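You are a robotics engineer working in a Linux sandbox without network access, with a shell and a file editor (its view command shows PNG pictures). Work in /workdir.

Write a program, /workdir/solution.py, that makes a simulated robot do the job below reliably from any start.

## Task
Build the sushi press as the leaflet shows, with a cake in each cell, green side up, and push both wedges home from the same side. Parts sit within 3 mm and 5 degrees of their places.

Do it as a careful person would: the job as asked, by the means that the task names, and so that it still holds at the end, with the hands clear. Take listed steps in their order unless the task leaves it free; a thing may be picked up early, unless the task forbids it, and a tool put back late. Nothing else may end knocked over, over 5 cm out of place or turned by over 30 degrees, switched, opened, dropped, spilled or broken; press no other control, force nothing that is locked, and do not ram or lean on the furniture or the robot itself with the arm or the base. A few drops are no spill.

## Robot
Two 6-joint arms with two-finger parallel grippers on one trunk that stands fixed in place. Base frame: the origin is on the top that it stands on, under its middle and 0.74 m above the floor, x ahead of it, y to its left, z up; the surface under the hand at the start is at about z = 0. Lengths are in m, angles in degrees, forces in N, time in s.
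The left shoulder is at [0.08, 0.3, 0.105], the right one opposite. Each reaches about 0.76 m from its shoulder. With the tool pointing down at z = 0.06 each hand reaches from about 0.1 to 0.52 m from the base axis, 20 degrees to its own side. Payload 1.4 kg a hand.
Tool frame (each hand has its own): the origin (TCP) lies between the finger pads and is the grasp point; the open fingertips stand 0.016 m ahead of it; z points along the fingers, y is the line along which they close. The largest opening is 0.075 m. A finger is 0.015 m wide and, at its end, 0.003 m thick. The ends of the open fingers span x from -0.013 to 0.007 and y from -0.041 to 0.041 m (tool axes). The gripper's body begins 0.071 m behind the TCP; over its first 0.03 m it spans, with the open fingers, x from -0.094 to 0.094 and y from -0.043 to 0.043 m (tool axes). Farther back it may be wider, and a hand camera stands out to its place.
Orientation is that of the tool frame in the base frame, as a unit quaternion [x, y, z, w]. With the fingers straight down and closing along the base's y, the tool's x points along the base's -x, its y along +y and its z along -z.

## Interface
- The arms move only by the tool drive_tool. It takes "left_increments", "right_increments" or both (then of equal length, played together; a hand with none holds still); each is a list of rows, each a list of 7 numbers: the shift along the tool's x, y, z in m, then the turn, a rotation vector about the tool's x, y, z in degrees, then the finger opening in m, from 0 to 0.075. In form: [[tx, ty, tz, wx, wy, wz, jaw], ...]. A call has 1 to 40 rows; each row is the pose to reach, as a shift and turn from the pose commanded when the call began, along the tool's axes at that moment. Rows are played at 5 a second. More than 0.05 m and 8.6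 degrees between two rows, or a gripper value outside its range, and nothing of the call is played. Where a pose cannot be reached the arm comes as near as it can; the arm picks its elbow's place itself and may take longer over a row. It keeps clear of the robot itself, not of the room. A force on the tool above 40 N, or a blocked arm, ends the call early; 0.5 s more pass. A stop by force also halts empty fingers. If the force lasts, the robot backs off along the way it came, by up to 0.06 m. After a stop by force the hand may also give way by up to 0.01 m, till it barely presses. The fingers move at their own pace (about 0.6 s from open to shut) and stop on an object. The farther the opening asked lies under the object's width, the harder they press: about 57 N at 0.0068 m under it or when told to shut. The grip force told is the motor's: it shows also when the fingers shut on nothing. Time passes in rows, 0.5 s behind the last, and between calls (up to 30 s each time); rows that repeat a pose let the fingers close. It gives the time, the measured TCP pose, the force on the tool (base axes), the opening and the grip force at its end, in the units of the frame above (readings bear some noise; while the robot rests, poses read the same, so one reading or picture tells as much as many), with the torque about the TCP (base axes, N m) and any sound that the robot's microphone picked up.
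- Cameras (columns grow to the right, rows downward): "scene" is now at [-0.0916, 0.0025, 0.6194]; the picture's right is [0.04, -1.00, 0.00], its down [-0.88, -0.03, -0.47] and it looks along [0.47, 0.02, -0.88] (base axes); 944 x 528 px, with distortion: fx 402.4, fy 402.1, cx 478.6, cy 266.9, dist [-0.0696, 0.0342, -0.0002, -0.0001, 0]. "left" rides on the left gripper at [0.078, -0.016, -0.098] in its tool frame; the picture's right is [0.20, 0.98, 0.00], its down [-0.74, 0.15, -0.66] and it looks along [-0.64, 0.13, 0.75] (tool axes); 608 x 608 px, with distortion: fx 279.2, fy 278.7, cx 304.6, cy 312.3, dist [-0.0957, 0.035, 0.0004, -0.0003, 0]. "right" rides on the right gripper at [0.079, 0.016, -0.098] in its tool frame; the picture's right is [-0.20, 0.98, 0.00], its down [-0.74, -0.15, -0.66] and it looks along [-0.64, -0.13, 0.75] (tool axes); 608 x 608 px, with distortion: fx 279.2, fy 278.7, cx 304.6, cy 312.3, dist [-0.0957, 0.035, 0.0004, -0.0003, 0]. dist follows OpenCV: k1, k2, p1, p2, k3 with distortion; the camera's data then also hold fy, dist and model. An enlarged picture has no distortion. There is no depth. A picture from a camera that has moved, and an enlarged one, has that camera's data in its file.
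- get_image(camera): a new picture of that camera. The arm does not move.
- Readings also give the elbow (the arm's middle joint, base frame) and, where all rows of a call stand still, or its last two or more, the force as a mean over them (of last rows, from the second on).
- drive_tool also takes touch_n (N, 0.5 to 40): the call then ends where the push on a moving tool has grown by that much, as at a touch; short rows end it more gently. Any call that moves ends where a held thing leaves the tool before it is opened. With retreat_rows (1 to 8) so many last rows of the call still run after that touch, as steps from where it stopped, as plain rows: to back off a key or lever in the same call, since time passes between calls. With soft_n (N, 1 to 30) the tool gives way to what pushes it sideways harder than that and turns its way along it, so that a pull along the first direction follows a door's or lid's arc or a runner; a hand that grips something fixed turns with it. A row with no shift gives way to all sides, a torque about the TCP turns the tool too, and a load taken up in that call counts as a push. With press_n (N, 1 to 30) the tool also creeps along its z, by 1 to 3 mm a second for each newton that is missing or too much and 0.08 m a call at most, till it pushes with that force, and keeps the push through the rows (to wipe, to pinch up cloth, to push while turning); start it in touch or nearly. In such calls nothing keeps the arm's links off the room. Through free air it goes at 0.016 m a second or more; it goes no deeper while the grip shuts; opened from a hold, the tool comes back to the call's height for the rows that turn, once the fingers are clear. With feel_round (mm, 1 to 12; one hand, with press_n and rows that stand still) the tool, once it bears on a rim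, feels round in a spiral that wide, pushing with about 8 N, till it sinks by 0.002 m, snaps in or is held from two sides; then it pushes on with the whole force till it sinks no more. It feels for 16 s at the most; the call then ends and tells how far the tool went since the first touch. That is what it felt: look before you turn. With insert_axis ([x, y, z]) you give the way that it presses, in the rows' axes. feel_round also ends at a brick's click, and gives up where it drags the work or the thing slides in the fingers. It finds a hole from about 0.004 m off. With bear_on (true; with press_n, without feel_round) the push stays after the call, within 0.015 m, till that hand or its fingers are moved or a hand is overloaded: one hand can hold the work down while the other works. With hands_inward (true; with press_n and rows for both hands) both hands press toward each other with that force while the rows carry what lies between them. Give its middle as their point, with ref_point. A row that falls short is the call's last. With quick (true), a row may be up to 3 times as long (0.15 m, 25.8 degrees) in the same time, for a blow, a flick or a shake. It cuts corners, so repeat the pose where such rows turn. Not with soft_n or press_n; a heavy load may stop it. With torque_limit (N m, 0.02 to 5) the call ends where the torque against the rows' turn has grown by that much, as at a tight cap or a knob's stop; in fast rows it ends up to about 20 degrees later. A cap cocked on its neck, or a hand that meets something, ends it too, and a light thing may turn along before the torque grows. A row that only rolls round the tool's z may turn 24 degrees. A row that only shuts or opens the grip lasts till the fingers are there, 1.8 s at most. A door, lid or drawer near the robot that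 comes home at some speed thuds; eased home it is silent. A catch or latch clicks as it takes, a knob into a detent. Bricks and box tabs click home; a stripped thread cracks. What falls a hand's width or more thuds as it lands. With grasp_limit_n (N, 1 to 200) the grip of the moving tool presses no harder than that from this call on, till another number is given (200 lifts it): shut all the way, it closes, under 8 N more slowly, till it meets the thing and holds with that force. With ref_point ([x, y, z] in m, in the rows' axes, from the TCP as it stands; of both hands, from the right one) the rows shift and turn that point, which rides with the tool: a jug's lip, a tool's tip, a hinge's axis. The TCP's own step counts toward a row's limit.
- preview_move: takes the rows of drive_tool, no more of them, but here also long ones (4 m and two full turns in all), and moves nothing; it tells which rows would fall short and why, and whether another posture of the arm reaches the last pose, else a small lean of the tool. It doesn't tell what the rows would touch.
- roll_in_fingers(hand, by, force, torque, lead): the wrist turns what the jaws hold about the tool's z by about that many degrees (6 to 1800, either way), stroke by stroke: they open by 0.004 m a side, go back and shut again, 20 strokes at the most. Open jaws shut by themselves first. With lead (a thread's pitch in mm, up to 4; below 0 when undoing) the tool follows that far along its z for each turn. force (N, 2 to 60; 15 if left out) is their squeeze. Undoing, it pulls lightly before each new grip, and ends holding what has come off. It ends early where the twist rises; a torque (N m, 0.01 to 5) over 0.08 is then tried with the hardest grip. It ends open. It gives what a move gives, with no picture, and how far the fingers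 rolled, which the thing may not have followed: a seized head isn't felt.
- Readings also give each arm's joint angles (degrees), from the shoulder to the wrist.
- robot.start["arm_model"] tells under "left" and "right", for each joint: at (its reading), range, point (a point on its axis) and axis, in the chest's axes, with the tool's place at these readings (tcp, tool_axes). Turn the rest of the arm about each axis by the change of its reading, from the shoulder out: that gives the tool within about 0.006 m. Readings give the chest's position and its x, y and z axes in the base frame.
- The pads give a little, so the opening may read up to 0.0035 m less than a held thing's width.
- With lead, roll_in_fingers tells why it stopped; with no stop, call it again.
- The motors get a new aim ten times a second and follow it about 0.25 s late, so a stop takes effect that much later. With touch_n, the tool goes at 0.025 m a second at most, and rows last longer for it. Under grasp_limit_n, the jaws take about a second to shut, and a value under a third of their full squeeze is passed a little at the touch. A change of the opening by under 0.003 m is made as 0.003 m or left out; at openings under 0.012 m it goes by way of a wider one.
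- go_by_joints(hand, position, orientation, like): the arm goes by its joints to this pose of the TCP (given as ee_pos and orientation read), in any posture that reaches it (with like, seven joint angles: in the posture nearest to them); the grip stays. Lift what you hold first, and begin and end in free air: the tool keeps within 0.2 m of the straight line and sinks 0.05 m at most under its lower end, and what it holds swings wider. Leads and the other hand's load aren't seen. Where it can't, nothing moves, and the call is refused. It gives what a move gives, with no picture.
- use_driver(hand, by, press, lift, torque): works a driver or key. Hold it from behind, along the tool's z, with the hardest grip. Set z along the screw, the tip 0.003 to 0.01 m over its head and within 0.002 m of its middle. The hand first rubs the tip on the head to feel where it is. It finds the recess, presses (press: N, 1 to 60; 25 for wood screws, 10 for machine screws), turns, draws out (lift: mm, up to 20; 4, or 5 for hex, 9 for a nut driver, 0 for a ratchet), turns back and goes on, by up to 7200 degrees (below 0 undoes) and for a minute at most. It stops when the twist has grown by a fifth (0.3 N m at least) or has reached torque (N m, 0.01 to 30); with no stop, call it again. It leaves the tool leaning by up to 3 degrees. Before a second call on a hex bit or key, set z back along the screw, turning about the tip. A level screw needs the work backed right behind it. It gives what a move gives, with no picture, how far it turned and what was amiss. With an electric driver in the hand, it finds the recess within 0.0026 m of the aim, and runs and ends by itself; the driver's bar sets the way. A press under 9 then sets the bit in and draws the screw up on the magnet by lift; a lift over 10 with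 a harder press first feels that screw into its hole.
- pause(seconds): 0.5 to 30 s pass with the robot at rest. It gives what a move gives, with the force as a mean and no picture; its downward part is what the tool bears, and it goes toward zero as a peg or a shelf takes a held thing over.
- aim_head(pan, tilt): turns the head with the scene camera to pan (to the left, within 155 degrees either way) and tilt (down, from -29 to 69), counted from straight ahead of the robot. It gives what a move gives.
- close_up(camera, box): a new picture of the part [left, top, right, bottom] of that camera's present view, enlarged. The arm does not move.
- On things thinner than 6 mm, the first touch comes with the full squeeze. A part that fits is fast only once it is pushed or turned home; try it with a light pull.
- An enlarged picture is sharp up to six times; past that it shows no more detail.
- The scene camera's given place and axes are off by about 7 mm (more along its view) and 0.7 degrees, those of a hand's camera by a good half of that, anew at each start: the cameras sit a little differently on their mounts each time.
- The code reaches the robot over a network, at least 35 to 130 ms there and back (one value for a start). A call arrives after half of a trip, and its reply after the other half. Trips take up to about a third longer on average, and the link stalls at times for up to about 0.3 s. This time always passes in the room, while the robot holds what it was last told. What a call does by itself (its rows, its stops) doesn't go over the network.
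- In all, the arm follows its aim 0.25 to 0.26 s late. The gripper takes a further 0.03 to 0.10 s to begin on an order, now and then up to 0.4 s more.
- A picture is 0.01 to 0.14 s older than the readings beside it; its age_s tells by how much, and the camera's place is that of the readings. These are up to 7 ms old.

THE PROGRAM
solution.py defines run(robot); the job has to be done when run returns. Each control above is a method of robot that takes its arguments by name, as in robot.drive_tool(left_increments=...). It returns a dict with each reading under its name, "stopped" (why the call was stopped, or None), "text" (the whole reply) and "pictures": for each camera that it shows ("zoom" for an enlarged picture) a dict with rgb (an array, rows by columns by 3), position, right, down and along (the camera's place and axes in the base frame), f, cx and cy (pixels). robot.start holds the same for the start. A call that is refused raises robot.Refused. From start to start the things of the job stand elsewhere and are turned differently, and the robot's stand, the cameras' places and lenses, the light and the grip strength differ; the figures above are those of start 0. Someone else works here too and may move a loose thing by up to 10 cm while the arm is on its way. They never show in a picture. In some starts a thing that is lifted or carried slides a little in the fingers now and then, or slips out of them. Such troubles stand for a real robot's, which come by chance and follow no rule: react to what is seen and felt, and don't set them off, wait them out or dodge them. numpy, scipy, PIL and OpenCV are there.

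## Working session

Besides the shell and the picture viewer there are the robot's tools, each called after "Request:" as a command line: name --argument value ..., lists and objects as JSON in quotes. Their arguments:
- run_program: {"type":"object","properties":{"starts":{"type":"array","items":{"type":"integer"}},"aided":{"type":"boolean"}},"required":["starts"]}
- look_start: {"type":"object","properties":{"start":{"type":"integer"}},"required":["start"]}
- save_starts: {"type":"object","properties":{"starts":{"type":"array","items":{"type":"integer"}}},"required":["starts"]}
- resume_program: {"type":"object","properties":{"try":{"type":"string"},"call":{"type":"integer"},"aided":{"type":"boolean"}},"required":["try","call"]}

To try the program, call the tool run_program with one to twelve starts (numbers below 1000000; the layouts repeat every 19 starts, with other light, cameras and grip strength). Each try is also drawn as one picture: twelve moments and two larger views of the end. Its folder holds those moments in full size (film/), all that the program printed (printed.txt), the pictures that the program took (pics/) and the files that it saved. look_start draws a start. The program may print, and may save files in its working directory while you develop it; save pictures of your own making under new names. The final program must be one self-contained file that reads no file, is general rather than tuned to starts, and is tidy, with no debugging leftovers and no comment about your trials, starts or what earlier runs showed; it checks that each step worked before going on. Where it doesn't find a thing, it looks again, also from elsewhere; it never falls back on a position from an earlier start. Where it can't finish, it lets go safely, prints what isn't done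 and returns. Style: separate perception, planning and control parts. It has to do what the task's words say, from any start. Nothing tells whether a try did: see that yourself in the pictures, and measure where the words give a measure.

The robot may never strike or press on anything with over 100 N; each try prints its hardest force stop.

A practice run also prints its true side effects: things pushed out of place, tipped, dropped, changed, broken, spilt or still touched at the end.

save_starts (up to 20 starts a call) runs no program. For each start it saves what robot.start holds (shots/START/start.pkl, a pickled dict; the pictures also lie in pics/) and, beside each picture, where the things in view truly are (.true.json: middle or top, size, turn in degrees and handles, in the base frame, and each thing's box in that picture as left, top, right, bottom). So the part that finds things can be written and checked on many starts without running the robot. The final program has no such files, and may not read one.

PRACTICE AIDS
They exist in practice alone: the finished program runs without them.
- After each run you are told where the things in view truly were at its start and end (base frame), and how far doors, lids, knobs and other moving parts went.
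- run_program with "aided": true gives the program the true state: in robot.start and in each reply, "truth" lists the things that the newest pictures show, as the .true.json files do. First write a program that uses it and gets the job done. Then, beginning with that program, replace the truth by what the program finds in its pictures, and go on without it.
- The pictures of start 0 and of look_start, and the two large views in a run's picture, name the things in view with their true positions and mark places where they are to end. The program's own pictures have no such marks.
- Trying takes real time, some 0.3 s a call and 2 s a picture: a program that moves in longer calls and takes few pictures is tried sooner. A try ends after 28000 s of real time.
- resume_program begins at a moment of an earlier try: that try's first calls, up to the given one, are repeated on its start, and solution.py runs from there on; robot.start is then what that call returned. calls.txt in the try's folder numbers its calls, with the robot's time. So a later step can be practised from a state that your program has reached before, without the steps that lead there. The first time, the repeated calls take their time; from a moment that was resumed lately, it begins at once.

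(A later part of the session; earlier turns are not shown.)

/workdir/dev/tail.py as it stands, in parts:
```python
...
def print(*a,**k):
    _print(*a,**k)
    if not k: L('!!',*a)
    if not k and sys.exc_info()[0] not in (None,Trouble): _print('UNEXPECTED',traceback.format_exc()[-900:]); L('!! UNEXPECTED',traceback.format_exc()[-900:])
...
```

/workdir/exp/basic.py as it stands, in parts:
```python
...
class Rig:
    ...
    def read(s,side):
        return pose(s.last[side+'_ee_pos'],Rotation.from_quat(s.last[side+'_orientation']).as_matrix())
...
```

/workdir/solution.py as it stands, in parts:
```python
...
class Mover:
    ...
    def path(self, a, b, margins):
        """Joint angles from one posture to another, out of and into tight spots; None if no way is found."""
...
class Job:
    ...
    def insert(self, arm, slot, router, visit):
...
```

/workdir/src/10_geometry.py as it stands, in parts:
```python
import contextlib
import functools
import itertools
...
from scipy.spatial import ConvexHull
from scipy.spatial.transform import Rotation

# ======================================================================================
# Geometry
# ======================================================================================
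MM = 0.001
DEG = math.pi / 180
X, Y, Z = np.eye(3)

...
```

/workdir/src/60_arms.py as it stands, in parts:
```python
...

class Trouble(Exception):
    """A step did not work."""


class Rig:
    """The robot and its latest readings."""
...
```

```bash
cd /workdir && cat src/40_kinematics.py src/50_space.py src/52_grips.py | grep '#\|"""\|^def \|^class \|    def \|^[A-Z]' | cut -c1-130; for f in src/*.py; do echo $f $(head -c 3 $f | xxd -p) $(tail -c 4 $f | xxd -p); done
```

```text
# ======================================================================================
# Planning: arm kinematics
# ======================================================================================
SIDES = ('left', 'right')
OTHER_SIDE = {'left': 'right', 'right': 'left'}
ARM_FOOT = {'left': np.array([0.06, 0.3, 0.105]), 'right': np.array([0.06, -0.3, 0.105])}
SHOULDER, UPPER_ARM, FOREARM, WRIST = 0.02, 0.264, (0.245, 0.06), 0.074
TOOL_IN_WRIST = pose((0.1663, 0, -0.044), np.array([[0, 0, 1.0], [0, 1, 0], [-1, 0, 0]]))
JOINT_AXES = (Z, Y, Y, Y, Z, X)
JOINT_OFFSETS = np.array([[0, 0, 0], [SHOULDER, 0, 0], [0, 0, UPPER_ARM], [FOREARM[0], 0, FOREARM[1]],
JOINT_LOW = np.array([-146, -88, -70, -88, -88, -118]) * DEG
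JOINT_HIGH = np.array([146, 118, 85, 88, 88, 118]) * DEG
def link_poses(side, q):
    """Poses of the six links and, last, of the tool."""
def tool_pose(side, q):
def joint_angles(side, T):
    """The elbow-up joint angles of tool poses, whatever their limits; NaN where a pose is too far."""
def joint_margin(q):
class Calibration:
    """Where an arm truly is for given joint readings, learnt from what its camera sees (a Kalman filter).
    """
    def __init__(self, side, mount):
    def doubt(self, share):
        """Adds that share of the first uncertainty."""
    def _foot(self, state):
    def _loads(self, q):
    def _model(self, q, state, loads):
    def mount(self):
    def tool(self, q):
        """The true tool pose. What the model left unexplained at the last picture counts near that posture."""
    def links(self, q):
    def rough_joints(self, T):
    def joints(self, T):
    def _camera(self, q):
        """The camera's pose by the model, its derivative by the state, and its covariance."""
        def at(state):
    def expected_camera(self, q):
    def learn(self, q, camera, covariance):
        """Takes in the camera's pose and covariance as fitted with the expected camera for a prior."""
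    def pin(self, q, camera):
    def learn_mount(self, mount, covariance):
# ======================================================================================
# Planning: clearance and paths
# ======================================================================================
SIGHT = 30 * MM
CARRY_HEIGHT = 60 * MM
VIEWPOINT_DRAWS = np.random.default_rng(2)
class Cloud:
    """Points that ride on a moving frame, the room that they need, and a ball round them."""
    def __init__(self, points, room=0.0):
FINGER_CLOUDS = {sign: [Cloud(skin(shape.solids[:1], 4 * MM)), Cloud(skin(shape.solids[1:], 8 * MM), 1.5 * MM)]
PALM_CLOUD, CAMERA_CLOUD = Cloud(skin(PALM.solids, 12 * MM), 3 * MM), Cloud(skin(CAMERA_BODY.solids, 8 * MM), 4 * MM)
LINK_CLOUDS = {k: Cloud(skin(shape.solids, 25 * MM), 6 * MM) for k, shape in LINKS.items() if k >= 2}
class Space:
    """Obstacles as convex solids. Gaps are measured to their faces' planes, so they err on the safe side."""
    def __init__(self, nodes):
    def gap(self, clouds):
        """The least gap to clouds given as (pose, cloud), up to SIGHT."""
def hand_frames(T, jaw, mount):
    """Poses of the two fingers, the palm and the camera."""
def hand_nodes(T, jaw, mount):
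def hand_clouds(T, jaw, mount):
def lowest(clouds):
# The robot keeps the fingers this much further from the arm's own foot than the rest of the hand.
FINGER_MARGIN = 7.5 * MM
OWN_LINKS = {k: Space([Node(np.eye(4), LINKS[k])]) for k in (0, 1)}
OWN_LINKS[2] = Space([Node(np.eye(4), Shape([block((-40, 190), both(45), (0, 95))]))])
class Mover:
    """One arm, with its jaws at some opening and perhaps a load, among obstacles."""
    def __init__(self, calibration, space, jaw, load=None):
    def clouds(self, T):
    def measure(self, q, sag=0.0):
        """The least gap to the obstacles, with the load lower by `sag`; that to the arm itself; the least height."""
    def gap(self, q, spare=0.5 * DEG):
        """The least gap in a posture. That to the arm itself counts less, as the robot keeps its own margin there."""
    def is_free(self, q, margin):
        """Whether a posture is fit for travel: well above the table, with room all round and more under a load."""
    def straight(self, A, B, step=8 * MM):
        """Joint angles along the tool's straight way; None where they would have to leap."""
    def way_out(self, q, margin):
        """A short straight way from a tight spot into free air, as joint angles; None if there is none."""
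    def sweeps_free(self, a, b, margin):
    def connect(self, a, b, margin, tries=400):
        """A path between two free postures: straight in the joints, else by two random trees; shortened."""
    def shorten(self, path, margin, rng):
    def path(self, a, b, margins):
        """Joint angles from one posture to another, out of and into tight spots; None if no way is found."""
    def viewpoints(self, target, reaches, hiders, count):
        """Free postures in which the hand's camera sees a point, above the fingers in its picture."""
def travel(a, b):
    """About how far the hand's farthest point goes between two postures."""
def branch(node):
# ======================================================================================
# Planning: ways to hold each kind of part
# ======================================================================================
WIDEST = 75 * MM
PAD = pose((1.5 * MM, 0, 8 * MM))
OFF_PAD = inverse(PAD)
PAD_SPACING = 2.0
PAD_POINTS = MM * np.array([(x, 0, z) for z in np.arange(-9, 16, PAD_SPACING)
def cross_wall_pinches(thickness):
# Pairs of opposite faces: their axis, their distance, a price for using them, and points midway between them (mm).
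TAPERED = [(2, 11.5, 1.5, [(0, 12, 5.75)]), (2, 10.7, 1.5, [(0, 20, 5.35)])]
PINCHES = {'long wall': [(1, 10, 0, [(x, 0, z) for x in (0, -56, 56) for z in (36, 8)]),
class Grip:
    """The tool's pose in a part's frame, and the part's width between the pads."""
    def __init__(self, kind, T, width):
    def own_gap(self, jaw, mount):
        """The gap between the opened hand and the part itself."""
class Pinch(Grip):
    """A planned grip on a pair of faces, with a price for how poorly it holds.
    """
    def __init__(self, kind, faces, square, askew=(0.0, 0.0)):
    def varied(self, rng, scale):
def grips_of(kind):
    """The square grips of a kind of part in which the pads cover enough of it, and their poses as one array."""
PART_SPACES = {kind: Space([Node(np.eye(4), SHAPES[kind])]) for kind in PINCHES}
PART_CLOUDS = {kind: Cloud(skin(SHAPES[kind].solids, 6 * MM)) for kind in PINCHES}
src/10_geometry.py
src/20_solids.py
src/22_robot_shapes.py
src/24_shapes.py
src/30_vision.py
src/32_search.py
src/34_world.py
src/40_kinematics.py
src/50_space.py
src/52_grips.py
src/54_routes.py
src/56_handover.py
src/60_arms.py
src/62_eyes.py
src/70_job.pybash: xxd: command not found
bash: xxd: command not found
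bash: xxd: command not found
bash: xxd: command not found
bash: xxd: command not found
bash: xxd: command not found
bash: xxd: command not found
bash: xxd: command not found
bash: xxd: command not found
bash: xxd: command not found
bash: xxd: command not found
bash: xxd: command not found
bash: xxd: command not found
bash: xxd: command not found
bash: xxd: command not found
bash: xxd: command not found
bash: xxd: command not found
bash: xxd: command not found
bash: xxd: command not found
bash: xxd: command not found
bash: xxd: command not found
bash: xxd: command not found
bash: xxd: command not found
bash: xxd: command not found
bash: xxd: command not found
bash: xxd: command not found
bash: xxd: command not found
bash: xxd: command not found
bash: xxd: command not found
bash: xxd: command not found
```

```bash
cd /workdir && git mv src/62_eyes.py src/36_eyes.py 2>/dev/null || mv src/62_eyes.py src/36_eyes.py; python3 - <<'EOF'
import sys,glob; sys.path.insert(0,'dev'); from ed import *
sub('src/60_arms.py','''class Trouble(Exception):
    """A step did not work."""


''','')
sub('src/10_geometry.py','''import contextlib
''','''"""Builds the sushi press: long walls, end walls, dividers, three cakes, lid, bar and two wedges, in that order.

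Perception fits models of the parts to the cameras' pictures and keeps a picture of the table up to date.
Planning chooses arms, grips and free paths; a part that lies awkwardly is regripped on the table or between the hands.
Control carries each part to its slot, aligns it by sight, lowers it by touch, and looks whether it sits.
"""
import contextlib
''','''from scipy.spatial.transform import Rotation

''','''from scipy.spatial.transform import Rotation


class Trouble(Exception):
    """A step did not work."""


''')
for f in glob.glob('src/*.py'):
    s=open(f).read().strip('\n')+'\n'
    open(f,'w').write(s if '10_' in f else '\n\n'+s)
EOF
./mk.sh src/*.py && python3 - <<'EOF'
import re
s=open('/workdir/solution.py').read()
print(len(s.split('\n')), 'lines; triple blanks', len(re.findall(r'\n\n\n\n',s)), 'trailing', len(re.findall(r' +\n',s)), 'long', sum(len(l)>120 for l in s.split('\n')))
ls=s.split('\n')
for i,l in enumerate(ls):
    if re.match(r'(def|class|@)',l) and not ls[i-1].startswith(('@','#')) and (ls[i-1] or ls[i-2]): print(i+1,l)
import ast
t=ast.parse(s)
# unused methods / locals
names=[n.attr for n in ast.walk(t) if isinstance(n,ast.Attribute)]+[n.id for n in ast.walk(t) if isinstance(n,ast.Name) and isinstance(n.ctx,ast.Load)]
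for n in ast.walk(t):
    if isinstance(n,ast.FunctionDef):
        if n.name not in names and not n.name.startswith('__'): print('unused def',n.name)
        st={x.id for x in ast.walk(n) if isinstance(x,ast.Name) and isinstance(x.ctx,ast.Store)}|{a.arg for a in n.args.args}
        ld={x.id for x in ast.walk(n) if isinstance(x,ast.Name) and isinstance(x.ctx,ast.Load)}
        if st-ld-{'_','self'}: print('unused in',n.name,st-ld-{'_','self'})
sa={n.attr for n in ast.walk(t) if isinstance(n,ast.Attribute) and isinstance(n.ctx,ast.Store)}-{n.attr for n in ast.walk(t) if isinstance(n,ast.Attribute) and isinstance(n.ctx,ast.Load)}
print('attrs never read',sa)
import time; t0=time.time(); exec(compile(s,'s','exec'),{}); print('import %.1f'%(time.time()-t0))
EOF
./mk.sh src/*.py dev/tail.py
```

```text
3339 lines; triple blanks 0 trailing 0 long 0
unused def run
attrs never read set()
import 3.1
```

Request:
run_program --starts '[68,69,70,71,72,73,74,75,83,84]' --aided true

```text
start 68: the program ran to its end; ended at 1254 s after 728 calls; force stops 0; side effects: none; picture: runs/057_start68/film.png
truly, at the start (base frame, m): sushi press base middle [0.375, 0.06, 0.07], turned -90.0 degrees; long mould wall middle [0.264, 0.355, 0.03], turned -91.0 degrees; thick end wall middle [0.34, 0.561, 0.019], turned -39.0 degrees; thin divider middle [0.423, 0.382, 0.027], turned -1.0 degrees; long mould wall middle [0.322, 0.354, 0.03], turned -91.0 degrees; thick end wall middle [0.48, 0.246, 0.027], turned 60.0 degrees; thin divider middle [0.422, 0.322, 0.027], turned -1.0 degrees; knotweed sushi cake middle [0.248, -0.108, 0.022], turned 16.0 degrees; knotweed sushi cake middle [0.219, 0.131, 0.015], turned 165.0 degrees; knotweed sushi cake middle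 [0.359, -0.459, 0.015], turned -170.0 degrees; pressing lid middle [0.346, -0.177, 0.027], turned -96.0 degrees; cross bar middle [0.365, -0.35, 0.015], turned 0.0 degrees; wedge middle [0.53, -0.266, 0.015], turned -46.0 degrees; wedge middle [0.429, -0.404, 0.01], turned -92.0 degrees; sushi cake board middle [0.365, -0.242, 0.004], turned -90.0 degrees; sushi mould board middle [0.364, 0.353, 0.008], turned -91.0 degrees
truly, at the end (base frame, m): sushi press base middle [0.375, 0.06, 0.07], turned -90.0 degrees; long mould wall middle [0.408, 0.06, 0.044], turned -90.0 degrees; thick end wall middle [0.375, 0.145, 0.047], turned -180.0 degrees; thin divider middle [0.375, 0.088, 0.047], turned 0.0 degrees; long mould wall middle [0.342, 0.06, 0.044], turned 90.0 degrees; thick end wall middle [0.376, -0.026, 0.047], turned -180.0 degrees; thin divider middle [0.375, 0.032, 0.047], turned 0.0 degrees; pressing lid middle [0.374, 0.059, 0.077], turned -90.0 degrees; cross bar middle [0.375, 0.06, 0.103], turned 90.0 degrees; wedge middle [0.37, 0.183, 0.12], turned -90.0 degrees; wedge middle [0.37, -0.062, 0.12], turned -89.0 degrees; blue tea bowl middle [0.027, -0.67, 0.023], turned -90.0 degrees; blue tea bowl middle [0.123, -0.638, 0.023], turned -90.0 degrees; side-handled teapot middle [0.078, -0.753, 0.031], turned -90.0 degrees; teapot lid middle [0.023, -0.855, 0.014], turned -90.0 degrees; copper tea caddy middle [0.123, -0.868, 0.034], turned -90.0 degrees
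The press is built.
JUDGE OK wedges -0.8 -0.8

start 69: the program ran to its end; ended at 1050 s after 599 calls; force stops 0; side effects: none; picture: runs/057_start69/film.png
truly, at the start (base frame, m): sushi press base middle [0.379, -0.094, 0.07], turned -77.0 degrees; long mould wall middle [0.291, 0.202, 0.03], turned -89.0 degrees; thick end wall middle [0.553, 0.247, 0.023], turned -138.0 degrees; thin divider middle [0.449, 0.235, 0.027], turned 1.0 degrees; long mould wall middle [0.349, 0.203, 0.03], turned -89.0 degrees; thick end wall middle [0.246, 0.007, 0.019], turned 118.0 degrees; thin divider middle [0.45, 0.175, 0.027], turned 1.0 degrees; knotweed sushi cake middle [0.209, -0.205, 0.015], turned 1.0 degrees; knotweed sushi cake middle [0.276, -0.379, 0.023], turned -92.0 degrees; knotweed sushi cake middle [0.426, -0.587, 0.015], turned 58.0 degrees; pressing lid middle [0.343, -0.354, 0.027], turned -90.0 degrees; cross bar middle [0.365, -0.5, 0.015], turned 0.0 degrees; wedge middle [0.419, -0.301, 0.018], turned 149.0 degrees; wedge middle [0.497, -0.272, 0.018], turned 172.0 degrees; sushi mould board middle [0.391, 0.204, 0.008], turned -89.0 degrees; sushi cake board middle [0.365, -0.392, 0.004], turned -90.0 degrees
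truly, at the end (base frame, m): sushi press base middle [0.379, -0.094, 0.07], turned -77.0 degrees; long mould wall middle [0.411, -0.086, 0.044], turned -77.0 degrees; thick end wall middle [0.359, -0.009, 0.047], turned -167.0 degrees; thin divider middle [0.372, -0.066, 0.047], turned 13.0 degrees; long mould wall middle [0.346, -0.101, 0.044], turned -77.0 degrees; thick end wall middle [0.399, -0.177, 0.047], turned 13.0 degrees; thin divider middle [0.386, -0.121, 0.047], turned 13.0 degrees; pressing lid middle [0.379, -0.092, 0.077], turned 103.0 degrees; cross bar middle [0.379, -0.093, 0.103], turned -77.0 degrees; wedge middle [0.403, -0.213, 0.12], turned -77.0 degrees; wedge middle [0.347, 0.024, 0.12], turned -76.0 degrees; blue tea bowl middle [0.027, -0.82, 0.023], turned -90.0 degrees; blue tea bowl middle [0.123, -0.788, 0.023], turned -90.0 degrees; side-handled teapot middle [0.078, -0.903, 0.031], turned -90.0 degrees
The right end wall stuck short of its place.
The left wedge stuck short of its place.
The right wedge stuck short of its place.
The press is built.
JUDGE OK wedges -0.4 0.9

start 70: the program ran to its end; ended at 804 s after 487 calls; force stops 0; side effects: none; picture: runs/057_start70/film.png
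truly, at the start (base frame, m): sushi press base middle [0.375, -0.24, 0.07], turned -90.0 degrees; long mould wall middle [0.287, 0.052, 0.03], turned -87.0 degrees; thick end wall middle [0.153, 0.138, 0.019], turned 31.0 degrees; thin divider middle [0.444, 0.09, 0.027], turned 3.0 degrees; long mould wall middle [0.345, 0.055, 0.03], turned -87.0 degrees; thick end wall middle [0.209, -0.172, 0.019], turned -77.0 degrees; thin divider middle [0.447, 0.03, 0.027], turned 3.0 degrees; knotweed sushi cake middle [0.486, -0.319, 0.015], turned -117.0 degrees; knotweed sushi cake middle [0.266, -0.241, 0.015], turned -87.0 degrees; knotweed sushi cake middle [0.229, -0.564, 0.023], turned -83.0 degrees; pressing lid middle [0.346, -0.519, 0.027], turned 101.0 degrees; cross bar middle [0.38, -0.694, 0.013], turned 16.0 degrees; wedge middle [0.484, -0.172, 0.01], turned 33.0 degrees; wedge middle [0.114, -0.641, 0.01], turned 96.0 degrees; sushi press leaflet middle [0.641, -0.227, 0.133], turned -90.0 degrees; sushi mould board middle [0.387, 0.057, 0.008], turned -87.0 degrees
truly, at the end (base frame, m): sushi press base middle [0.375, -0.24, 0.07], turned -90.0 degrees; long mould wall middle [0.409, -0.24, 0.044], turned 90.0 degrees; thick end wall middle [0.375, -0.154, 0.047], turned 0.0 degrees; thin divider middle [0.376, -0.269, 0.047], turned 0.0 degrees; long mould wall middle [0.343, -0.24, 0.044], turned -90.0 degrees; thick end wall middle [0.375, -0.327, 0.047], turned -180.0 degrees; thin divider middle [0.375, -0.213, 0.047], turned 0.0 degrees; pressing lid middle [0.376, -0.242, 0.077], turned -90.0 degrees; cross bar middle [0.375, -0.24, 0.103], turned 90.0 degrees; wedge middle [0.37, -0.362, 0.12], turned -90.0 degrees; wedge middle [0.371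, -0.118, 0.12], turned -90.0 degrees; sushi cake board middle [0.365, -0.542, 0.004], turned -90.0 degrees; blue tea bowl middle [0.123, -0.938, 0.023], turned -90.0 degrees; blue tea bowl middle [0.027, -0.97, 0.023], turned -90.0 degrees
The right wedge stuck short of its place.
The press is built.
JUDGE OK wedges 0.2 -0.8

start 71: the program ran to its end; ended at 2255 s after 1120 calls; force stops 0; side effects: none; picture: runs/057_start71/film.png
truly, at the start (base frame, m): sushi press base middle [0.375, -0.04, 0.07], turned -90.0 degrees; long mould wall middle [0.277, 0.247, 0.03], turned -87.0 degrees; thick end wall middle [0.421, 0.453, 0.019], turned 168.0 degrees; thin divider middle [0.433, 0.287, 0.027], turned 3.0 degrees; long mould wall middle [0.335, 0.251, 0.03], turned -87.0 degrees; thick end wall middle [0.154, 0.025, 0.019], turned 108.0 degrees; thin divider middle [0.436, 0.227, 0.027], turned 3.0 degrees; knotweed sushi cake middle [0.256, -0.085, 0.015], turned -19.0 degrees; knotweed sushi cake middle [0.22, -0.515, 0.019], turned -82.0 degrees; pressing lid middle [0.343, -0.333, 0.027], turned -96.0 degrees; cross bar middle [0.432, -0.534, 0.013], turned 9.0 degrees; wedge middle [0.254, 0.038, 0.01], turned -14.0 degrees; wedge middle [0.24, -0.347, 0.018], turned 13.0 degrees; sushi mould board middle [0.376, 0.254, 0.008], turned -87.0 degrees; sushi cake board middle [0.361, -0.373, 0.004], turned -96.0 degrees; sushi press leaflet middle [0.639, -0.04, 0.133], turned -90.0 degrees
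truly, at the end (base frame, m): sushi press base middle [0.375, -0.04, 0.07], turned -90.0 degrees; long mould wall middle [0.408, -0.04, 0.044], turned -90.0 degrees; thick end wall middle [0.376, -0.126, 0.047], turned -180.0 degrees; thin divider middle [0.375, -0.068, 0.047], turned 0.0 degrees; long mould wall middle [0.342, -0.041, 0.044], turned -90.0 degrees; thick end wall middle [0.375, 0.046, 0.047], turned -180.0 degrees; thin divider middle [0.375, -0.012, 0.047], turned 0.0 degrees; knotweed sushi cake middle [0.375, -0.041, 0.043], turned -90.0 degrees; knotweed sushi cake middle [0.376, -0.097, 0.043], turned -90.0 degrees; pressing lid middle [0.375, -0.041, 0.077], turned -89.0 degrees; cross bar middle [0.375, -0.041, 0.103], turned 90.0 degrees; wedge middle [0.371, 0.082, 0.12], turned -90.0 degrees; wedge middle [0.371, -0.162, 0.12], turned -90.0 degrees; blue tea bowl middle [0.027, -0.77, 0.023], turned -90.0 degrees; blue tea bowl middle [0.123, -0.738, 0.023], turned -90.0 degrees; side-handled teapot middle [0.078, -0.853, 0.031], turned -90.0 degrees
truly, parts that move: door lever turns from 0 (shut) to 40 (open) degrees: -0 at the start, -0 to -0 on the way, -0 at the end
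The left end wall: a pose is beyond the reach of the left arm.
The near long wall has fallen over.
The near long wall: a long wall is not to be found.
The near long wall: a long wall is not to be found.
The near long wall: a long wall is not to be found.
The near long wall: a long wall is not to be found.
The right end wall stuck short of its place.
The right end wall does not sit in its place.
The press is built.
JUDGE OK wedges 0.2 0.2

start 72: the program ran to its end; ended at 956 s after 525 calls; force stops 0; side effects: none; picture: runs/057_start72/film.png
truly, at the start (base frame, m): sushi press base middle [0.375, -0.04, 0.07], turned -90.0 degrees; long mould wall middle [0.273, 0.249, 0.03], turned -88.0 degrees; thick end wall middle [0.515, 0.387, 0.025], turned 3.0 degrees; thin divider middle [0.429, 0.285, 0.027], turned 2.0 degrees; long mould wall middle [0.331, 0.251, 0.03], turned -88.0 degrees; thick end wall middle [0.244, 0.051, 0.019], turned -149.0 degrees; thin divider middle [0.432, 0.225, 0.027], turned 2.0 degrees; knotweed sushi cake middle [0.231, -0.053, 0.015], turned 12.0 degrees; knotweed sushi cake middle [0.444, -0.399, 0.023], turned 81.0 degrees; knotweed sushi cake middle [0.159, -0.211, 0.019], turned -59.0 degrees; pressing lid middle [0.292, -0.258, 0.027], turned -24.0 degrees; cross bar middle [0.293, -0.537, 0.007], turned 4.0 degrees; wedge middle [0.49, -0.341, 0.016], turned -64.0 degrees; wedge middle [0.296, -0.41, 0.018], turned 75.0 degrees; sushi mould board middle [0.373, 0.253, 0.008], turned -88.0 degrees; sushi cake board middle [0.327, -0.34, 0.004], turned -93.0 degrees
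truly, at the end (base frame, m): sushi press base middle [0.375, -0.04, 0.07], turned -90.0 degrees; long mould wall middle [0.342, -0.04, 0.044], turned 90.0 degrees; thick end wall middle [0.375, 0.046, 0.047], turned 0.0 degrees; thin divider middle [0.375, -0.012, 0.047], turned 0.0 degrees; long mould wall middle [0.408, -0.041, 0.044], turned -90.0 degrees; thick end wall middle [0.375, -0.126, 0.047], turned -180.0 degrees; thin divider middle [0.375, -0.068, 0.047], turned 0.0 degrees; pressing lid middle [0.374, -0.039, 0.077], turned 90.0 degrees; cross bar middle [0.375, -0.04, 0.103], turned 90.0 degrees; wedge middle [0.37, 0.082, 0.12], turned -90.0 degrees; wedge middle [0.371, -0.162, 0.12], turned -89.0 degrees; blue tea bowl middle [0.027, -0.77, 0.023], turned -90.0 degrees; blue tea bowl middle [0.123, -0.738, 0.023], turned -90.0 degrees; side-handled teapot middle [0.078, -0.853, 0.031], turned -90.0 degrees; teapot lid middle [0.023, -0.955, 0.014], turned -90.0 degrees; ringed tea tray middle [0.25, -0.845, 0.006], turned -90.0 degrees
The press is built.
JUDGE OK wedges -0.8 0.2

start 73: the program ran to its end; ended at 1090 s after 599 calls; force stops 0; side effects: none; picture: runs/057_start73/film.png
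truly, at the start (base frame, m): sushi press base middle [0.327, -0.038, 0.07], turned -89.0 degrees; long mould wall middle [0.229, 0.27, 0.03], turned -88.0 degrees; thick end wall middle [0.344, 0.421, 0.025], turned -76.0 degrees; thin divider middle [0.386, 0.306, 0.027], turned 2.0 degrees; long mould wall middle [0.287, 0.272, 0.03], turned -88.0 degrees; thick end wall middle [0.216, -0.077, 0.019], turned -75.0 degrees; thin divider middle [0.388, 0.246, 0.027], turned 2.0 degrees; knotweed sushi cake middle [0.435, -0.195, 0.02], turned 161.0 degrees; knotweed sushi cake middle [0.105, -0.161, 0.015], turned -133.0 degrees; knotweed sushi cake middle [0.383, -0.27, 0.023], turned 2.0 degrees; pressing lid middle [0.299, -0.33, 0.027], turned -104.0 degrees; cross bar middle [0.315, -0.45, 0.015], turned 0.0 degrees; wedge middle [0.295, -0.53, 0.01], turned -80.0 degrees; wedge middle [0.068, -0.463, 0.01], turned 61.0 degrees; sushi mould board middle [0.329, 0.273, 0.008], turned -88.0 degrees; sushi cake board middle [0.315, -0.342, 0.004], turned -90.0 degrees
truly, at the end (base frame, m): sushi press base middle [0.327, -0.038, 0.07], turned -89.0 degrees; long mould wall middle [0.36, -0.038, 0.044], turned -89.0 degrees; thick end wall middle [0.325, 0.047, 0.047], turned 1.0 degrees; thin divider middle [0.326, -0.011, 0.047], turned 1.0 degrees; long mould wall middle [0.294, -0.039, 0.044], turned 91.0 degrees; thick end wall middle [0.328, -0.125, 0.047], turned -179.0 degrees; thin divider middle [0.327, -0.067, 0.047], turned 1.0 degrees; knotweed sushi cake middle [0.328, -0.093, 0.043], turned -88.0 degrees; knotweed sushi cake middle [0.327, -0.039, 0.043], turned 90.0 degrees; pressing lid middle [0.328, -0.039, 0.077], turned -89.0 degrees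; cross bar middle [0.327, -0.039, 0.103], turned 91.0 degrees; wedge middle [0.324, -0.16, 0.12], turned -89.0 degrees; wedge middle [0.321, 0.083, 0.12], turned -89.0 degrees; blue tea bowl middle [0.073, -0.738, 0.023], turned -90.0 degrees; side-handled teapot middle [0.028, -0.853, 0.031], turned -90.0 degrees; ringed tea tray middle [0.2, -0.845, 0.006], turned -90.0 degrees
The far long wall: the long wall has slipped from the fingers.
The near long wall stuck short of its place.
The press is built.
JUDGE OK wedges 0.4 -0.9

start 74: the program ran to its end; ended at 1574 s after 778 calls; force stops 0; side effects: none; picture: runs/057_start74/film.png
truly, at the start (base frame, m): sushi press base middle [0.328, -0.036, 0.07], turned -89.0 degrees; long mould wall middle [0.225, 0.268, 0.03], turned -91.0 degrees; thick end wall middle [0.442, 0.371, 0.027], turned 118.0 degrees; thin divider middle [0.384, 0.294, 0.027], turned -1.0 degrees; long mould wall middle [0.283, 0.267, 0.03], turned -91.0 degrees; thick end wall middle [0.303, 0.442, 0.005], turned -144.0 degrees; thin divider middle [0.383, 0.234, 0.027], turned -1.0 degrees; knotweed sushi cake middle [0.138, -0.232, 0.019], turned -30.0 degrees; knotweed sushi cake middle [0.209, -0.129, 0.015], turned 133.0 degrees; knotweed sushi cake middle [0.428, -0.227, 0.023], turned -101.0 degrees; pressing lid middle [0.293, -0.304, 0.027], turned -90.0 degrees; cross bar middle [0.315, -0.45, 0.015], turned 0.0 degrees; wedge middle [0.289, -0.515, 0.01], turned -106.0 degrees; wedge middle [0.465, -0.354, 0.018], turned -152.0 degrees; sushi cake board middle [0.315, -0.342, 0.004], turned -90.0 degrees; sushi mould board middle [0.325, 0.266, 0.008], turned -91.0 degrees
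truly, at the end (base frame, m): sushi press base middle [0.392, -0.048, 0.07], turned -93.0 degrees; long mould wall middle [0.36, -0.046, 0.044], turned 87.0 degrees; thick end wall middle [0.398, 0.038, 0.047], turned 177.0 degrees; thin divider middle [0.391, -0.076, 0.047], turned -3.0 degrees; long mould wall middle [0.426, -0.05, 0.044], turned -93.0 degrees; thick end wall middle [0.388, -0.134, 0.047], turned -3.0 degrees; thin divider middle [0.394, -0.02, 0.047], turned -3.0 degrees; knotweed sushi cake middle [0.393, -0.048, 0.043], turned -95.0 degrees; knotweed sushi cake middle [0.391, -0.104, 0.043], turned 86.0 degrees; pressing lid middle [0.393, -0.048, 0.077], turned -93.0 degrees; cross bar middle [0.393, -0.049, 0.103], turned 87.0 degrees; wedge middle [0.382, -0.17, 0.12], turned -94.0 degrees; wedge middle [0.394, 0.073, 0.12], turned -94.0 degrees; blue tea bowl middle [0.073, -0.738, 0.023], turned -90.0 degrees; side-handled teapot middle [0.028, -0.853, 0.031], turned -90.0 degrees; sushi cake board middle [0.315, -0.342, 0.004], turned -90.0 degrees
The far long wall: the press is not to be seen.
The left cake: the fingers met something on their way to the cake.
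The left cake stuck short of its place.
The press is built.
JUDGE OK wedges -0.1 0.6 {'sushi press base': [65.0, -12.0, 0.0]}

start 75: the program ran to its end; ended at 1076 s after 624 calls; force stops 0; side effects: none; picture: runs/057_start75/film.png
truly, at the start (base frame, m): sushi press base middle [0.377, -0.033, 0.07], turned -87.0 degrees; long mould wall middle [0.266, 0.296, 0.03], turned -93.0 degrees; thick end wall middle [0.432, 0.404, 0.027], turned 1.0 degrees; thin divider middle [0.426, 0.316, 0.027], turned -3.0 degrees; long mould wall middle [0.324, 0.292, 0.03], turned -93.0 degrees; thick end wall middle [0.487, 0.118, 0.023], turned -77.0 degrees; thin divider middle [0.422, 0.257, 0.027], turned -3.0 degrees; knotweed sushi cake middle [0.201, -0.101, 0.015], turned -82.0 degrees; knotweed sushi cake middle [0.257, -0.326, 0.023], turned -92.0 degrees; knotweed sushi cake middle [0.147, -0.191, 0.015], turned 143.0 degrees; pressing lid middle [0.343, -0.304, 0.027], turned -90.0 degrees; cross bar middle [0.279, -0.519, 0.007], turned 155.0 degrees; wedge middle [0.486, -0.136, 0.01], turned 54.0 degrees; wedge middle [0.473, -0.347, 0.018], turned -123.0 degrees; sushi mould board middle [0.366, 0.29, 0.008], turned -93.0 degrees; sushi cake board middle [0.365, -0.342, 0.004], turned -90.0 degrees
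truly, at the end (base frame, m): sushi press base middle [0.377, -0.033, 0.07], turned -87.0 degrees; long mould wall middle [0.41, -0.031, 0.044], turned -87.0 degrees; thick end wall middle [0.372, 0.053, 0.047], turned 3.0 degrees; thin divider middle [0.379, -0.061, 0.047], turned 3.0 degrees; long mould wall middle [0.344, -0.034, 0.044], turned 93.0 degrees; thick end wall middle [0.382, -0.119, 0.047], turned 3.0 degrees; thin divider middle [0.375, -0.005, 0.047], turned 3.0 degrees; pressing lid middle [0.378, -0.033, 0.077], turned -87.0 degrees; cross bar middle [0.377, -0.033, 0.103], turned -87.0 degrees; wedge middle [0.366, 0.089, 0.12], turned -85.0 degrees; wedge middle [0.379, -0.155, 0.12], turned -87.0 degrees; blue tea bowl middle [0.027, -0.77, 0.023], turned -90.0 degrees; blue tea bowl middle [0.123, -0.738, 0.023], turned -90.0 degrees; side-handled teapot middle [0.078, -0.853, 0.031], turned -90.0 degrees; teapot lid middle [0.023, -0.955, 0.014], turned -90.0 degrees; ringed tea tray middle [0.25, -0.845, 0.006], turned -90.0 degrees
The right end wall: the end wall has slipped from the fingers.
The left cake: the cake did not come up with the fingers.
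The press is built.
JUDGE OK wedges -0.3 -0.1

start 83: the program ran to its end; ended at 1236 s after 670 calls; force stops 0; side effects: none; picture: runs/057_start83/film.png
truly, at the start (base frame, m): sushi press base middle [0.375, -0.04, 0.07], turned -90.0 degrees; long mould wall middle [0.265, 0.262, 0.03], turned -90.0 degrees; thick end wall middle [0.617, 0.364, 0.019], turned -67.0 degrees; thin divider middle [0.423, 0.292, 0.027], turned 0.0 degrees; long mould wall middle [0.323, 0.262, 0.03], turned -90.0 degrees; thick end wall middle [0.384, 0.159, 0.027], turned -120.0 degrees; thin divider middle [0.423, 0.232, 0.027], turned 0.0 degrees; knotweed sushi cake middle [0.261, 0.0, 0.015], turned 151.0 degrees; knotweed sushi cake middle [0.231, -0.414, 0.023], turned -91.0 degrees; knotweed sushi cake middle [0.248, -0.218, 0.023], turned 135.0 degrees; pressing lid middle [0.36, -0.282, 0.027], turned 89.0 degrees; cross bar middle [0.397, -0.509, 0.012], turned 162.0 degrees; wedge middle [0.437, -0.249, 0.018], turned 61.0 degrees; wedge middle [0.511, -0.233, 0.018], turned -15.0 degrees; sushi mould board middle [0.365, 0.262, 0.008], turned -90.0 degrees; sushi cake board middle [0.365, -0.342, 0.004], turned -90.0 degrees
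truly, at the end (base frame, m): sushi press base middle [0.375, -0.04, 0.07], turned -90.0 degrees; long mould wall middle [0.342, -0.039, 0.044], turned 90.0 degrees; thick end wall middle [0.375, -0.125, 0.047], turned 180.0 degrees; thin divider middle [0.375, -0.067, 0.047], turned 0.0 degrees; long mould wall middle [0.408, -0.039, 0.044], turned -90.0 degrees; thick end wall middle [0.376, 0.047, 0.047], turned -180.0 degrees; thin divider middle [0.375, -0.012, 0.047], turned 0.0 degrees; knotweed sushi cake middle [0.376, 0.014, 0.043], turned -91.0 degrees; knotweed sushi cake middle [0.376, -0.04, 0.043], turned 89.0 degrees; pressing lid middle [0.376, -0.04, 0.077], turned 90.0 degrees; cross bar middle [0.375, -0.04, 0.103], turned -90.0 degrees; wedge middle [0.37, -0.162, 0.12], turned -90.0 degrees; wedge middle [0.371, 0.082, 0.12], turned -90.0 degrees; blue tea bowl middle [0.027, -0.77, 0.023], turned -90.0 degrees; blue tea bowl middle [0.123, -0.738, 0.023], turned -90.0 degrees; side-handled teapot middle [0.078, -0.853, 0.031], turned -90.0 degrees
The press is built.
JUDGE OK wedges 0.2 -0.8

start 84: the program ran to its end; ended at 1181 s after 634 calls; force stops 0; side effects: none; picture: runs/057_start84/film.png
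truly, at the start (base frame, m): sushi press base middle [0.376, -0.029, 0.07], turned -90.0 degrees; long mould wall middle [0.288, 0.273, 0.03], turned -86.0 degrees; thick end wall middle [0.489, 0.453, 0.005], turned -161.0 degrees; thin divider middle [0.444, 0.313, 0.027], turned 4.0 degrees; long mould wall middle [0.346, 0.277, 0.03], turned -86.0 degrees; thick end wall middle [0.18, 0.079, 0.019], turned 2.0 degrees; thin divider middle [0.448, 0.253, 0.027], turned 4.0 degrees; knotweed sushi cake middle [0.206, -0.125, 0.015], turned 129.0 degrees; knotweed sushi cake middle [0.219, -0.292, 0.023], turned 180.0 degrees; knotweed sushi cake middle [0.436, -0.223, 0.023], turned 15.0 degrees; pressing lid middle [0.343, -0.304, 0.027], turned -90.0 degrees; cross bar middle [0.418, -0.518, 0.007], turned 6.0 degrees; wedge middle [0.233, -0.186, 0.01], turned 85.0 degrees; wedge middle [0.483, -0.435, 0.018], turned -126.0 degrees; sushi mould board middle [0.388, 0.28, 0.008], turned -86.0 degrees; sushi cake board middle [0.365, -0.342, 0.004], turned -90.0 degrees
truly, at the end (base frame, m): sushi press base middle [0.376, -0.029, 0.07], turned -90.0 degrees; long mould wall middle [0.409, -0.03, 0.044], turned -90.0 degrees; thick end wall middle [0.376, -0.116, 0.047], turned 0.0 degrees; thin divider middle [0.376, -0.002, 0.047], turned 0.0 degrees; long mould wall middle [0.343, -0.03, 0.044], turned 90.0 degrees; thick end wall middle [0.376, 0.056, 0.047], turned -180.0 degrees; thin divider middle [0.376, -0.058, 0.047], turned 0.0 degrees; pressing lid middle [0.376, -0.029, 0.077], turned -90.0 degrees; cross bar middle [0.376, -0.029, 0.103], turned 90.0 degrees; wedge middle [0.371, 0.092, 0.12], turned -90.0 degrees; wedge middle [0.372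, -0.152, 0.12], turned -91.0 degrees; blue tea bowl middle [0.027, -0.77, 0.023], turned -90.0 degrees; blue tea bowl middle [0.123, -0.738, 0.023], turned -90.0 degrees; side-handled teapot middle [0.078, -0.853, 0.031], turned -90.0 degrees; teapot lid middle [0.023, -0.955, 0.014], turned -90.0 degrees; ringed tea tray middle [0.25, -0.845, 0.006], turned -90.0 degrees
The press is built.
JUDGE OK wedges -0.8 0.2
```

```bash
cd /workdir; awk '{n=substr($3,2)+0} n<=60' runs/057_start74/dev.txt | grep "!!\|PICK\|PUT\|press\|check" | cut -c1-150 | head -24; echo; grep "!!\|PICK\|PUT" runs/057_start71/dev.txt | cut -c1-200 | head -40
```

```text
 215   17 #10 PICK far long wall left w10 tilt 15 cam-low jaw 28 g1.9 c0.0 drop None at [228.3 323.   48.2] 
 234   65 #18     check False 0.81/617 [0. 0. 0. 0. 0. 0.]
 236   65 #19     press left True 0.78/619 cam moved [10.9  3.5 -7.7  2.7 -3.1  0.9] mount [ 0.6 -0.   1. ] sd [2.9 2.9 2.9]
 242   65 #20 !! TRUE MOVE sushi press base [ 65. -12.   0.]
 248   76 #24 !! The far long wall: the press is not to be seen.
 264   91 #34     check moved True 0.79/2514 [13.1 64.7  0.1  0.1  0.1 -3.8]
 269   91 #34 PICK far long wall left w10 tilt 15 cam-low jaw 28 g1.9 c0.0 drop None at [286.2 321.8  48. ] 
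 278  113 #41     check False 0.00/0 [0. 0. 0. 0. 0. 0.]
 279  113 #42     press left True 0.68/693 cam moved [-7.2 -4.9  2.5  0.5 -0.7 -0. ] mount [-0.  -0.4  0.4] sd [2.2 1.7 2.5]
 286  124 #45     check False 0.78/704 [0. 0. 0. 0. 0. 0.]
 288  124 #46     press left True 0.71/772 cam moved [ 2.7 -3.1 -3.8 -0.3 -0.1  0.5] mount [ 2.  -0.9 -1.6] sd [1.3 1.3 1.6]
 294  134 #49     check False 0.80/861 [0. 0. 0. 0. 0. 0.]
 296  134 #50     press left True 0.75/876 cam moved [-2.5  1.   0.9  0.   0.1  0. ] mount [ 1.5 -0.9 -1. ] sd [1.1 1.2 1.5]
 302  142 #52     check False 0.80/588 [0. 0. 0. 0. 0. 0.]
 305  142 #53     press left True 0.74/648 cam moved [ 2.9 -1.7  1.2  0.  -0.3  0. ] mount [ 1.6 -1.1 -0.9] sd [1.  1.1 1.4]
 317  161 #59     check False 0.81/568 [0. 0. 0. 0. 0. 0.]
 318  161 #60     press left True 0.83/806 cam moved [-0.9 -1.1 -0.5 -0.1 -0.  -0.1] mount [ 1.4 -1.3 -1.1] sd [1.  1.  1.4]

 406  247 #87 PICK far long wall left w10 tilt 15 cam-low jaw 28 g1.9 c0.0 drop None at [274.5 306.6  48.5] 
 424  274 #101 PUT left w10 tilt 15 cam-low jaw 20 g0.0 c0.1 drop 0.0 at [408.4  17.8  62.8]
 445  291 #112 PICK near long wall left w10 tilt 15 cam-low jaw 28 g0.6 c0.0 drop None at [335.6 254.9  48.1] 
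 464  312 #126 PUT left w10 tilt 15 cam-low jaw 20 g0.0 c0.1 drop 0.0 at [342.2 -37.2  62.2]
 515  340 #142 PICK left end wall left w10 tilt 15 cam-low jaw 28 g1.7 c0.0 drop None at [466.7 445.1  34.1] 
 534  363 #156 PUT left w10 tilt 15 cam-low jaw 20 g0.0 c3.1 drop 0.004 at [421.9  49.5  65.6]
 549  376 #163 !! The left end wall: a pose is beyond the reach of the left arm.
 569  393 #173 !! The near long wall has fallen over.
 825  608 #253 !! The near long wall: a long wall is not to be found.
 958  762 #317 !! The near long wall: a long wall is not to be found.
1096  943 #392 !! The near long wall: a long wall is not to be found.
1231 1111 #467 !! The near long wall: a long wall is not to be found.
1366 1274 #539 PICK near long wall left w10 tilt 15 cam-high jaw 18 g1.6 c2.6 drop None at [276.2  19.8  19.9] 
1387 1296 #545 PICK near long wall left w10 tilt 10 cam-high jaw 22 g1.8 c0.2 drop None at [278.8  19.7  34.6] 
1404 1320 #560 PUT left w10 tilt 44 cam-low jaw 22 g0.0 c27.4 drop None at [201.8 -88.1 127.1] HANDOVER to right w44 tilt 44 cam-low jaw 56 g4.1 c27.4 drop None at [  95.2 -112.1  164.9]
1442 1366 #579 PUT right w44 tilt 15 cam-high jaw 60 g0.0 c1.2 drop None at [ 120.3 -479.7   20.3]
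1453 1377 #583 PUT right w44 tilt 19 cam-high jaw 60 g0.0 c0.5 drop None at [  35.7 -502.5   20.2]
1475 1410 #598 PICK near long wall right w44 tilt 0  jaw 62 g1.9 c1.3 drop None at [  94.2 -533.2   18. ] 
1490 1433 #614 PUT right w44 tilt 30  jaw 56 g0.0 c13.4 drop None at [ 120.3 -112.2  144.8] HANDOVER to left w10 tilt 60  jaw 32 g2.0 c13.4 drop None at [176.7 -84.9 146.1]
1525 1487 #635 PUT left w10 tilt 0  jaw 20 g0.0 c0.0 drop 0.0 at [342.2  17.4  67.5]
1545 1506 #648 PICK left end wall left w10 tilt 15 cam-low jaw 28 g1.7 c0.0 drop None at [169.9 -14.9  34.4] 
1556 1524 #662 PUT left w10 tilt 15 cam-low jaw 20 g0.0 c2.1 drop 0.004 at [422.8  49.6  67.2]
1577 1547 #679 PICK right end wall right w10 tilt 15 cam-low jaw 28 g1.7 c0.0 drop None at [128.5 -60.   34.3] 
1594 1580 #695 PUT right w10 tilt 15 cam-low jaw 20 g0.0 c3.0 drop 0.008 at [ 421.3 -122.6   69.8]
1608 1596 #707 !! The right end wall stuck short of its place.
1626 1616 #723 !! The right end wall does not sit in its place.
1627 1616 #723 PICK right end wall right w10 tilt 17 cam-low jaw 28 g1.7 c0.0 drop None at [ 427.  -123.    79.9] 
1639 1633 #735 PUT right w10 tilt 15 cam-low jaw 20 g0.0 c3.1 drop 0.008 at [ 421.3 -122.4   69.3]
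1655 1650 #750 PICK left divider left w6 tilt 15 cam-low jaw 24 g0.6 c0.0 drop None at [429.9 230.   41.3] 
1672 1679 #766 PUT left w6 tilt 15 cam-low jaw 16 g0.0 c0.1 drop 0.0 at [368.5  -8.2  62.8]
1692 1702 #784 PICK right divider left w6 tilt 30 cam-low jaw 24 g0.6 c0.0 drop None at [433.6 290.5  41. ] 
1704 1719 #798 PUT left w6 tilt 30 cam-low jaw 16 g0.0 c0.4 drop 0.0 at [375.2 -64.3  62.5]
1727 1742 #815 PICK middle cake right w45 tilt 15 cam-low jaw 63 g1.8 c0.0 drop None at [256.2 -81.1  30.1] 
1748 1782 #833 PUT right w45 tilt 15 cam-low jaw 55 g0.0 c1.4 drop 0.031 at [373.7 -36.1  88.4]
1770 1801 #847 PICK left cake right w50 tilt 6  jaw 68 g2.1 c0.0 drop None at [ 220.6 -517.1   35.1] 
1787 1828 #863 PUT right w50 tilt 15 cam-low jaw 60 g0.0 c0.7 drop 0.028 at [375.3  18.6  88.9]
1819 1855 #881 PICK right cake right w50 tilt 16 cam-low jaw 68 g2.1 c0.0 drop None at [ 216.5 -420.9   39.2] 
1837 1886 #898 PUT right w50 tilt 15 cam-low jaw 60 g0.0 c0.7 drop 0.028 at [374.7 -93.3  89.4]
1865 1913 #914 PICK lid right w16 tilt 15 cam-low jaw 42 g1.1 c0.0 drop None at [ 343.4 -331.7   53. ] 
1876 1932 #925 PUT right w16 tilt 15 cam-low jaw 26 g0.0 c0.7 drop 0.0 at [375.1 -38.6 103.1]
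```

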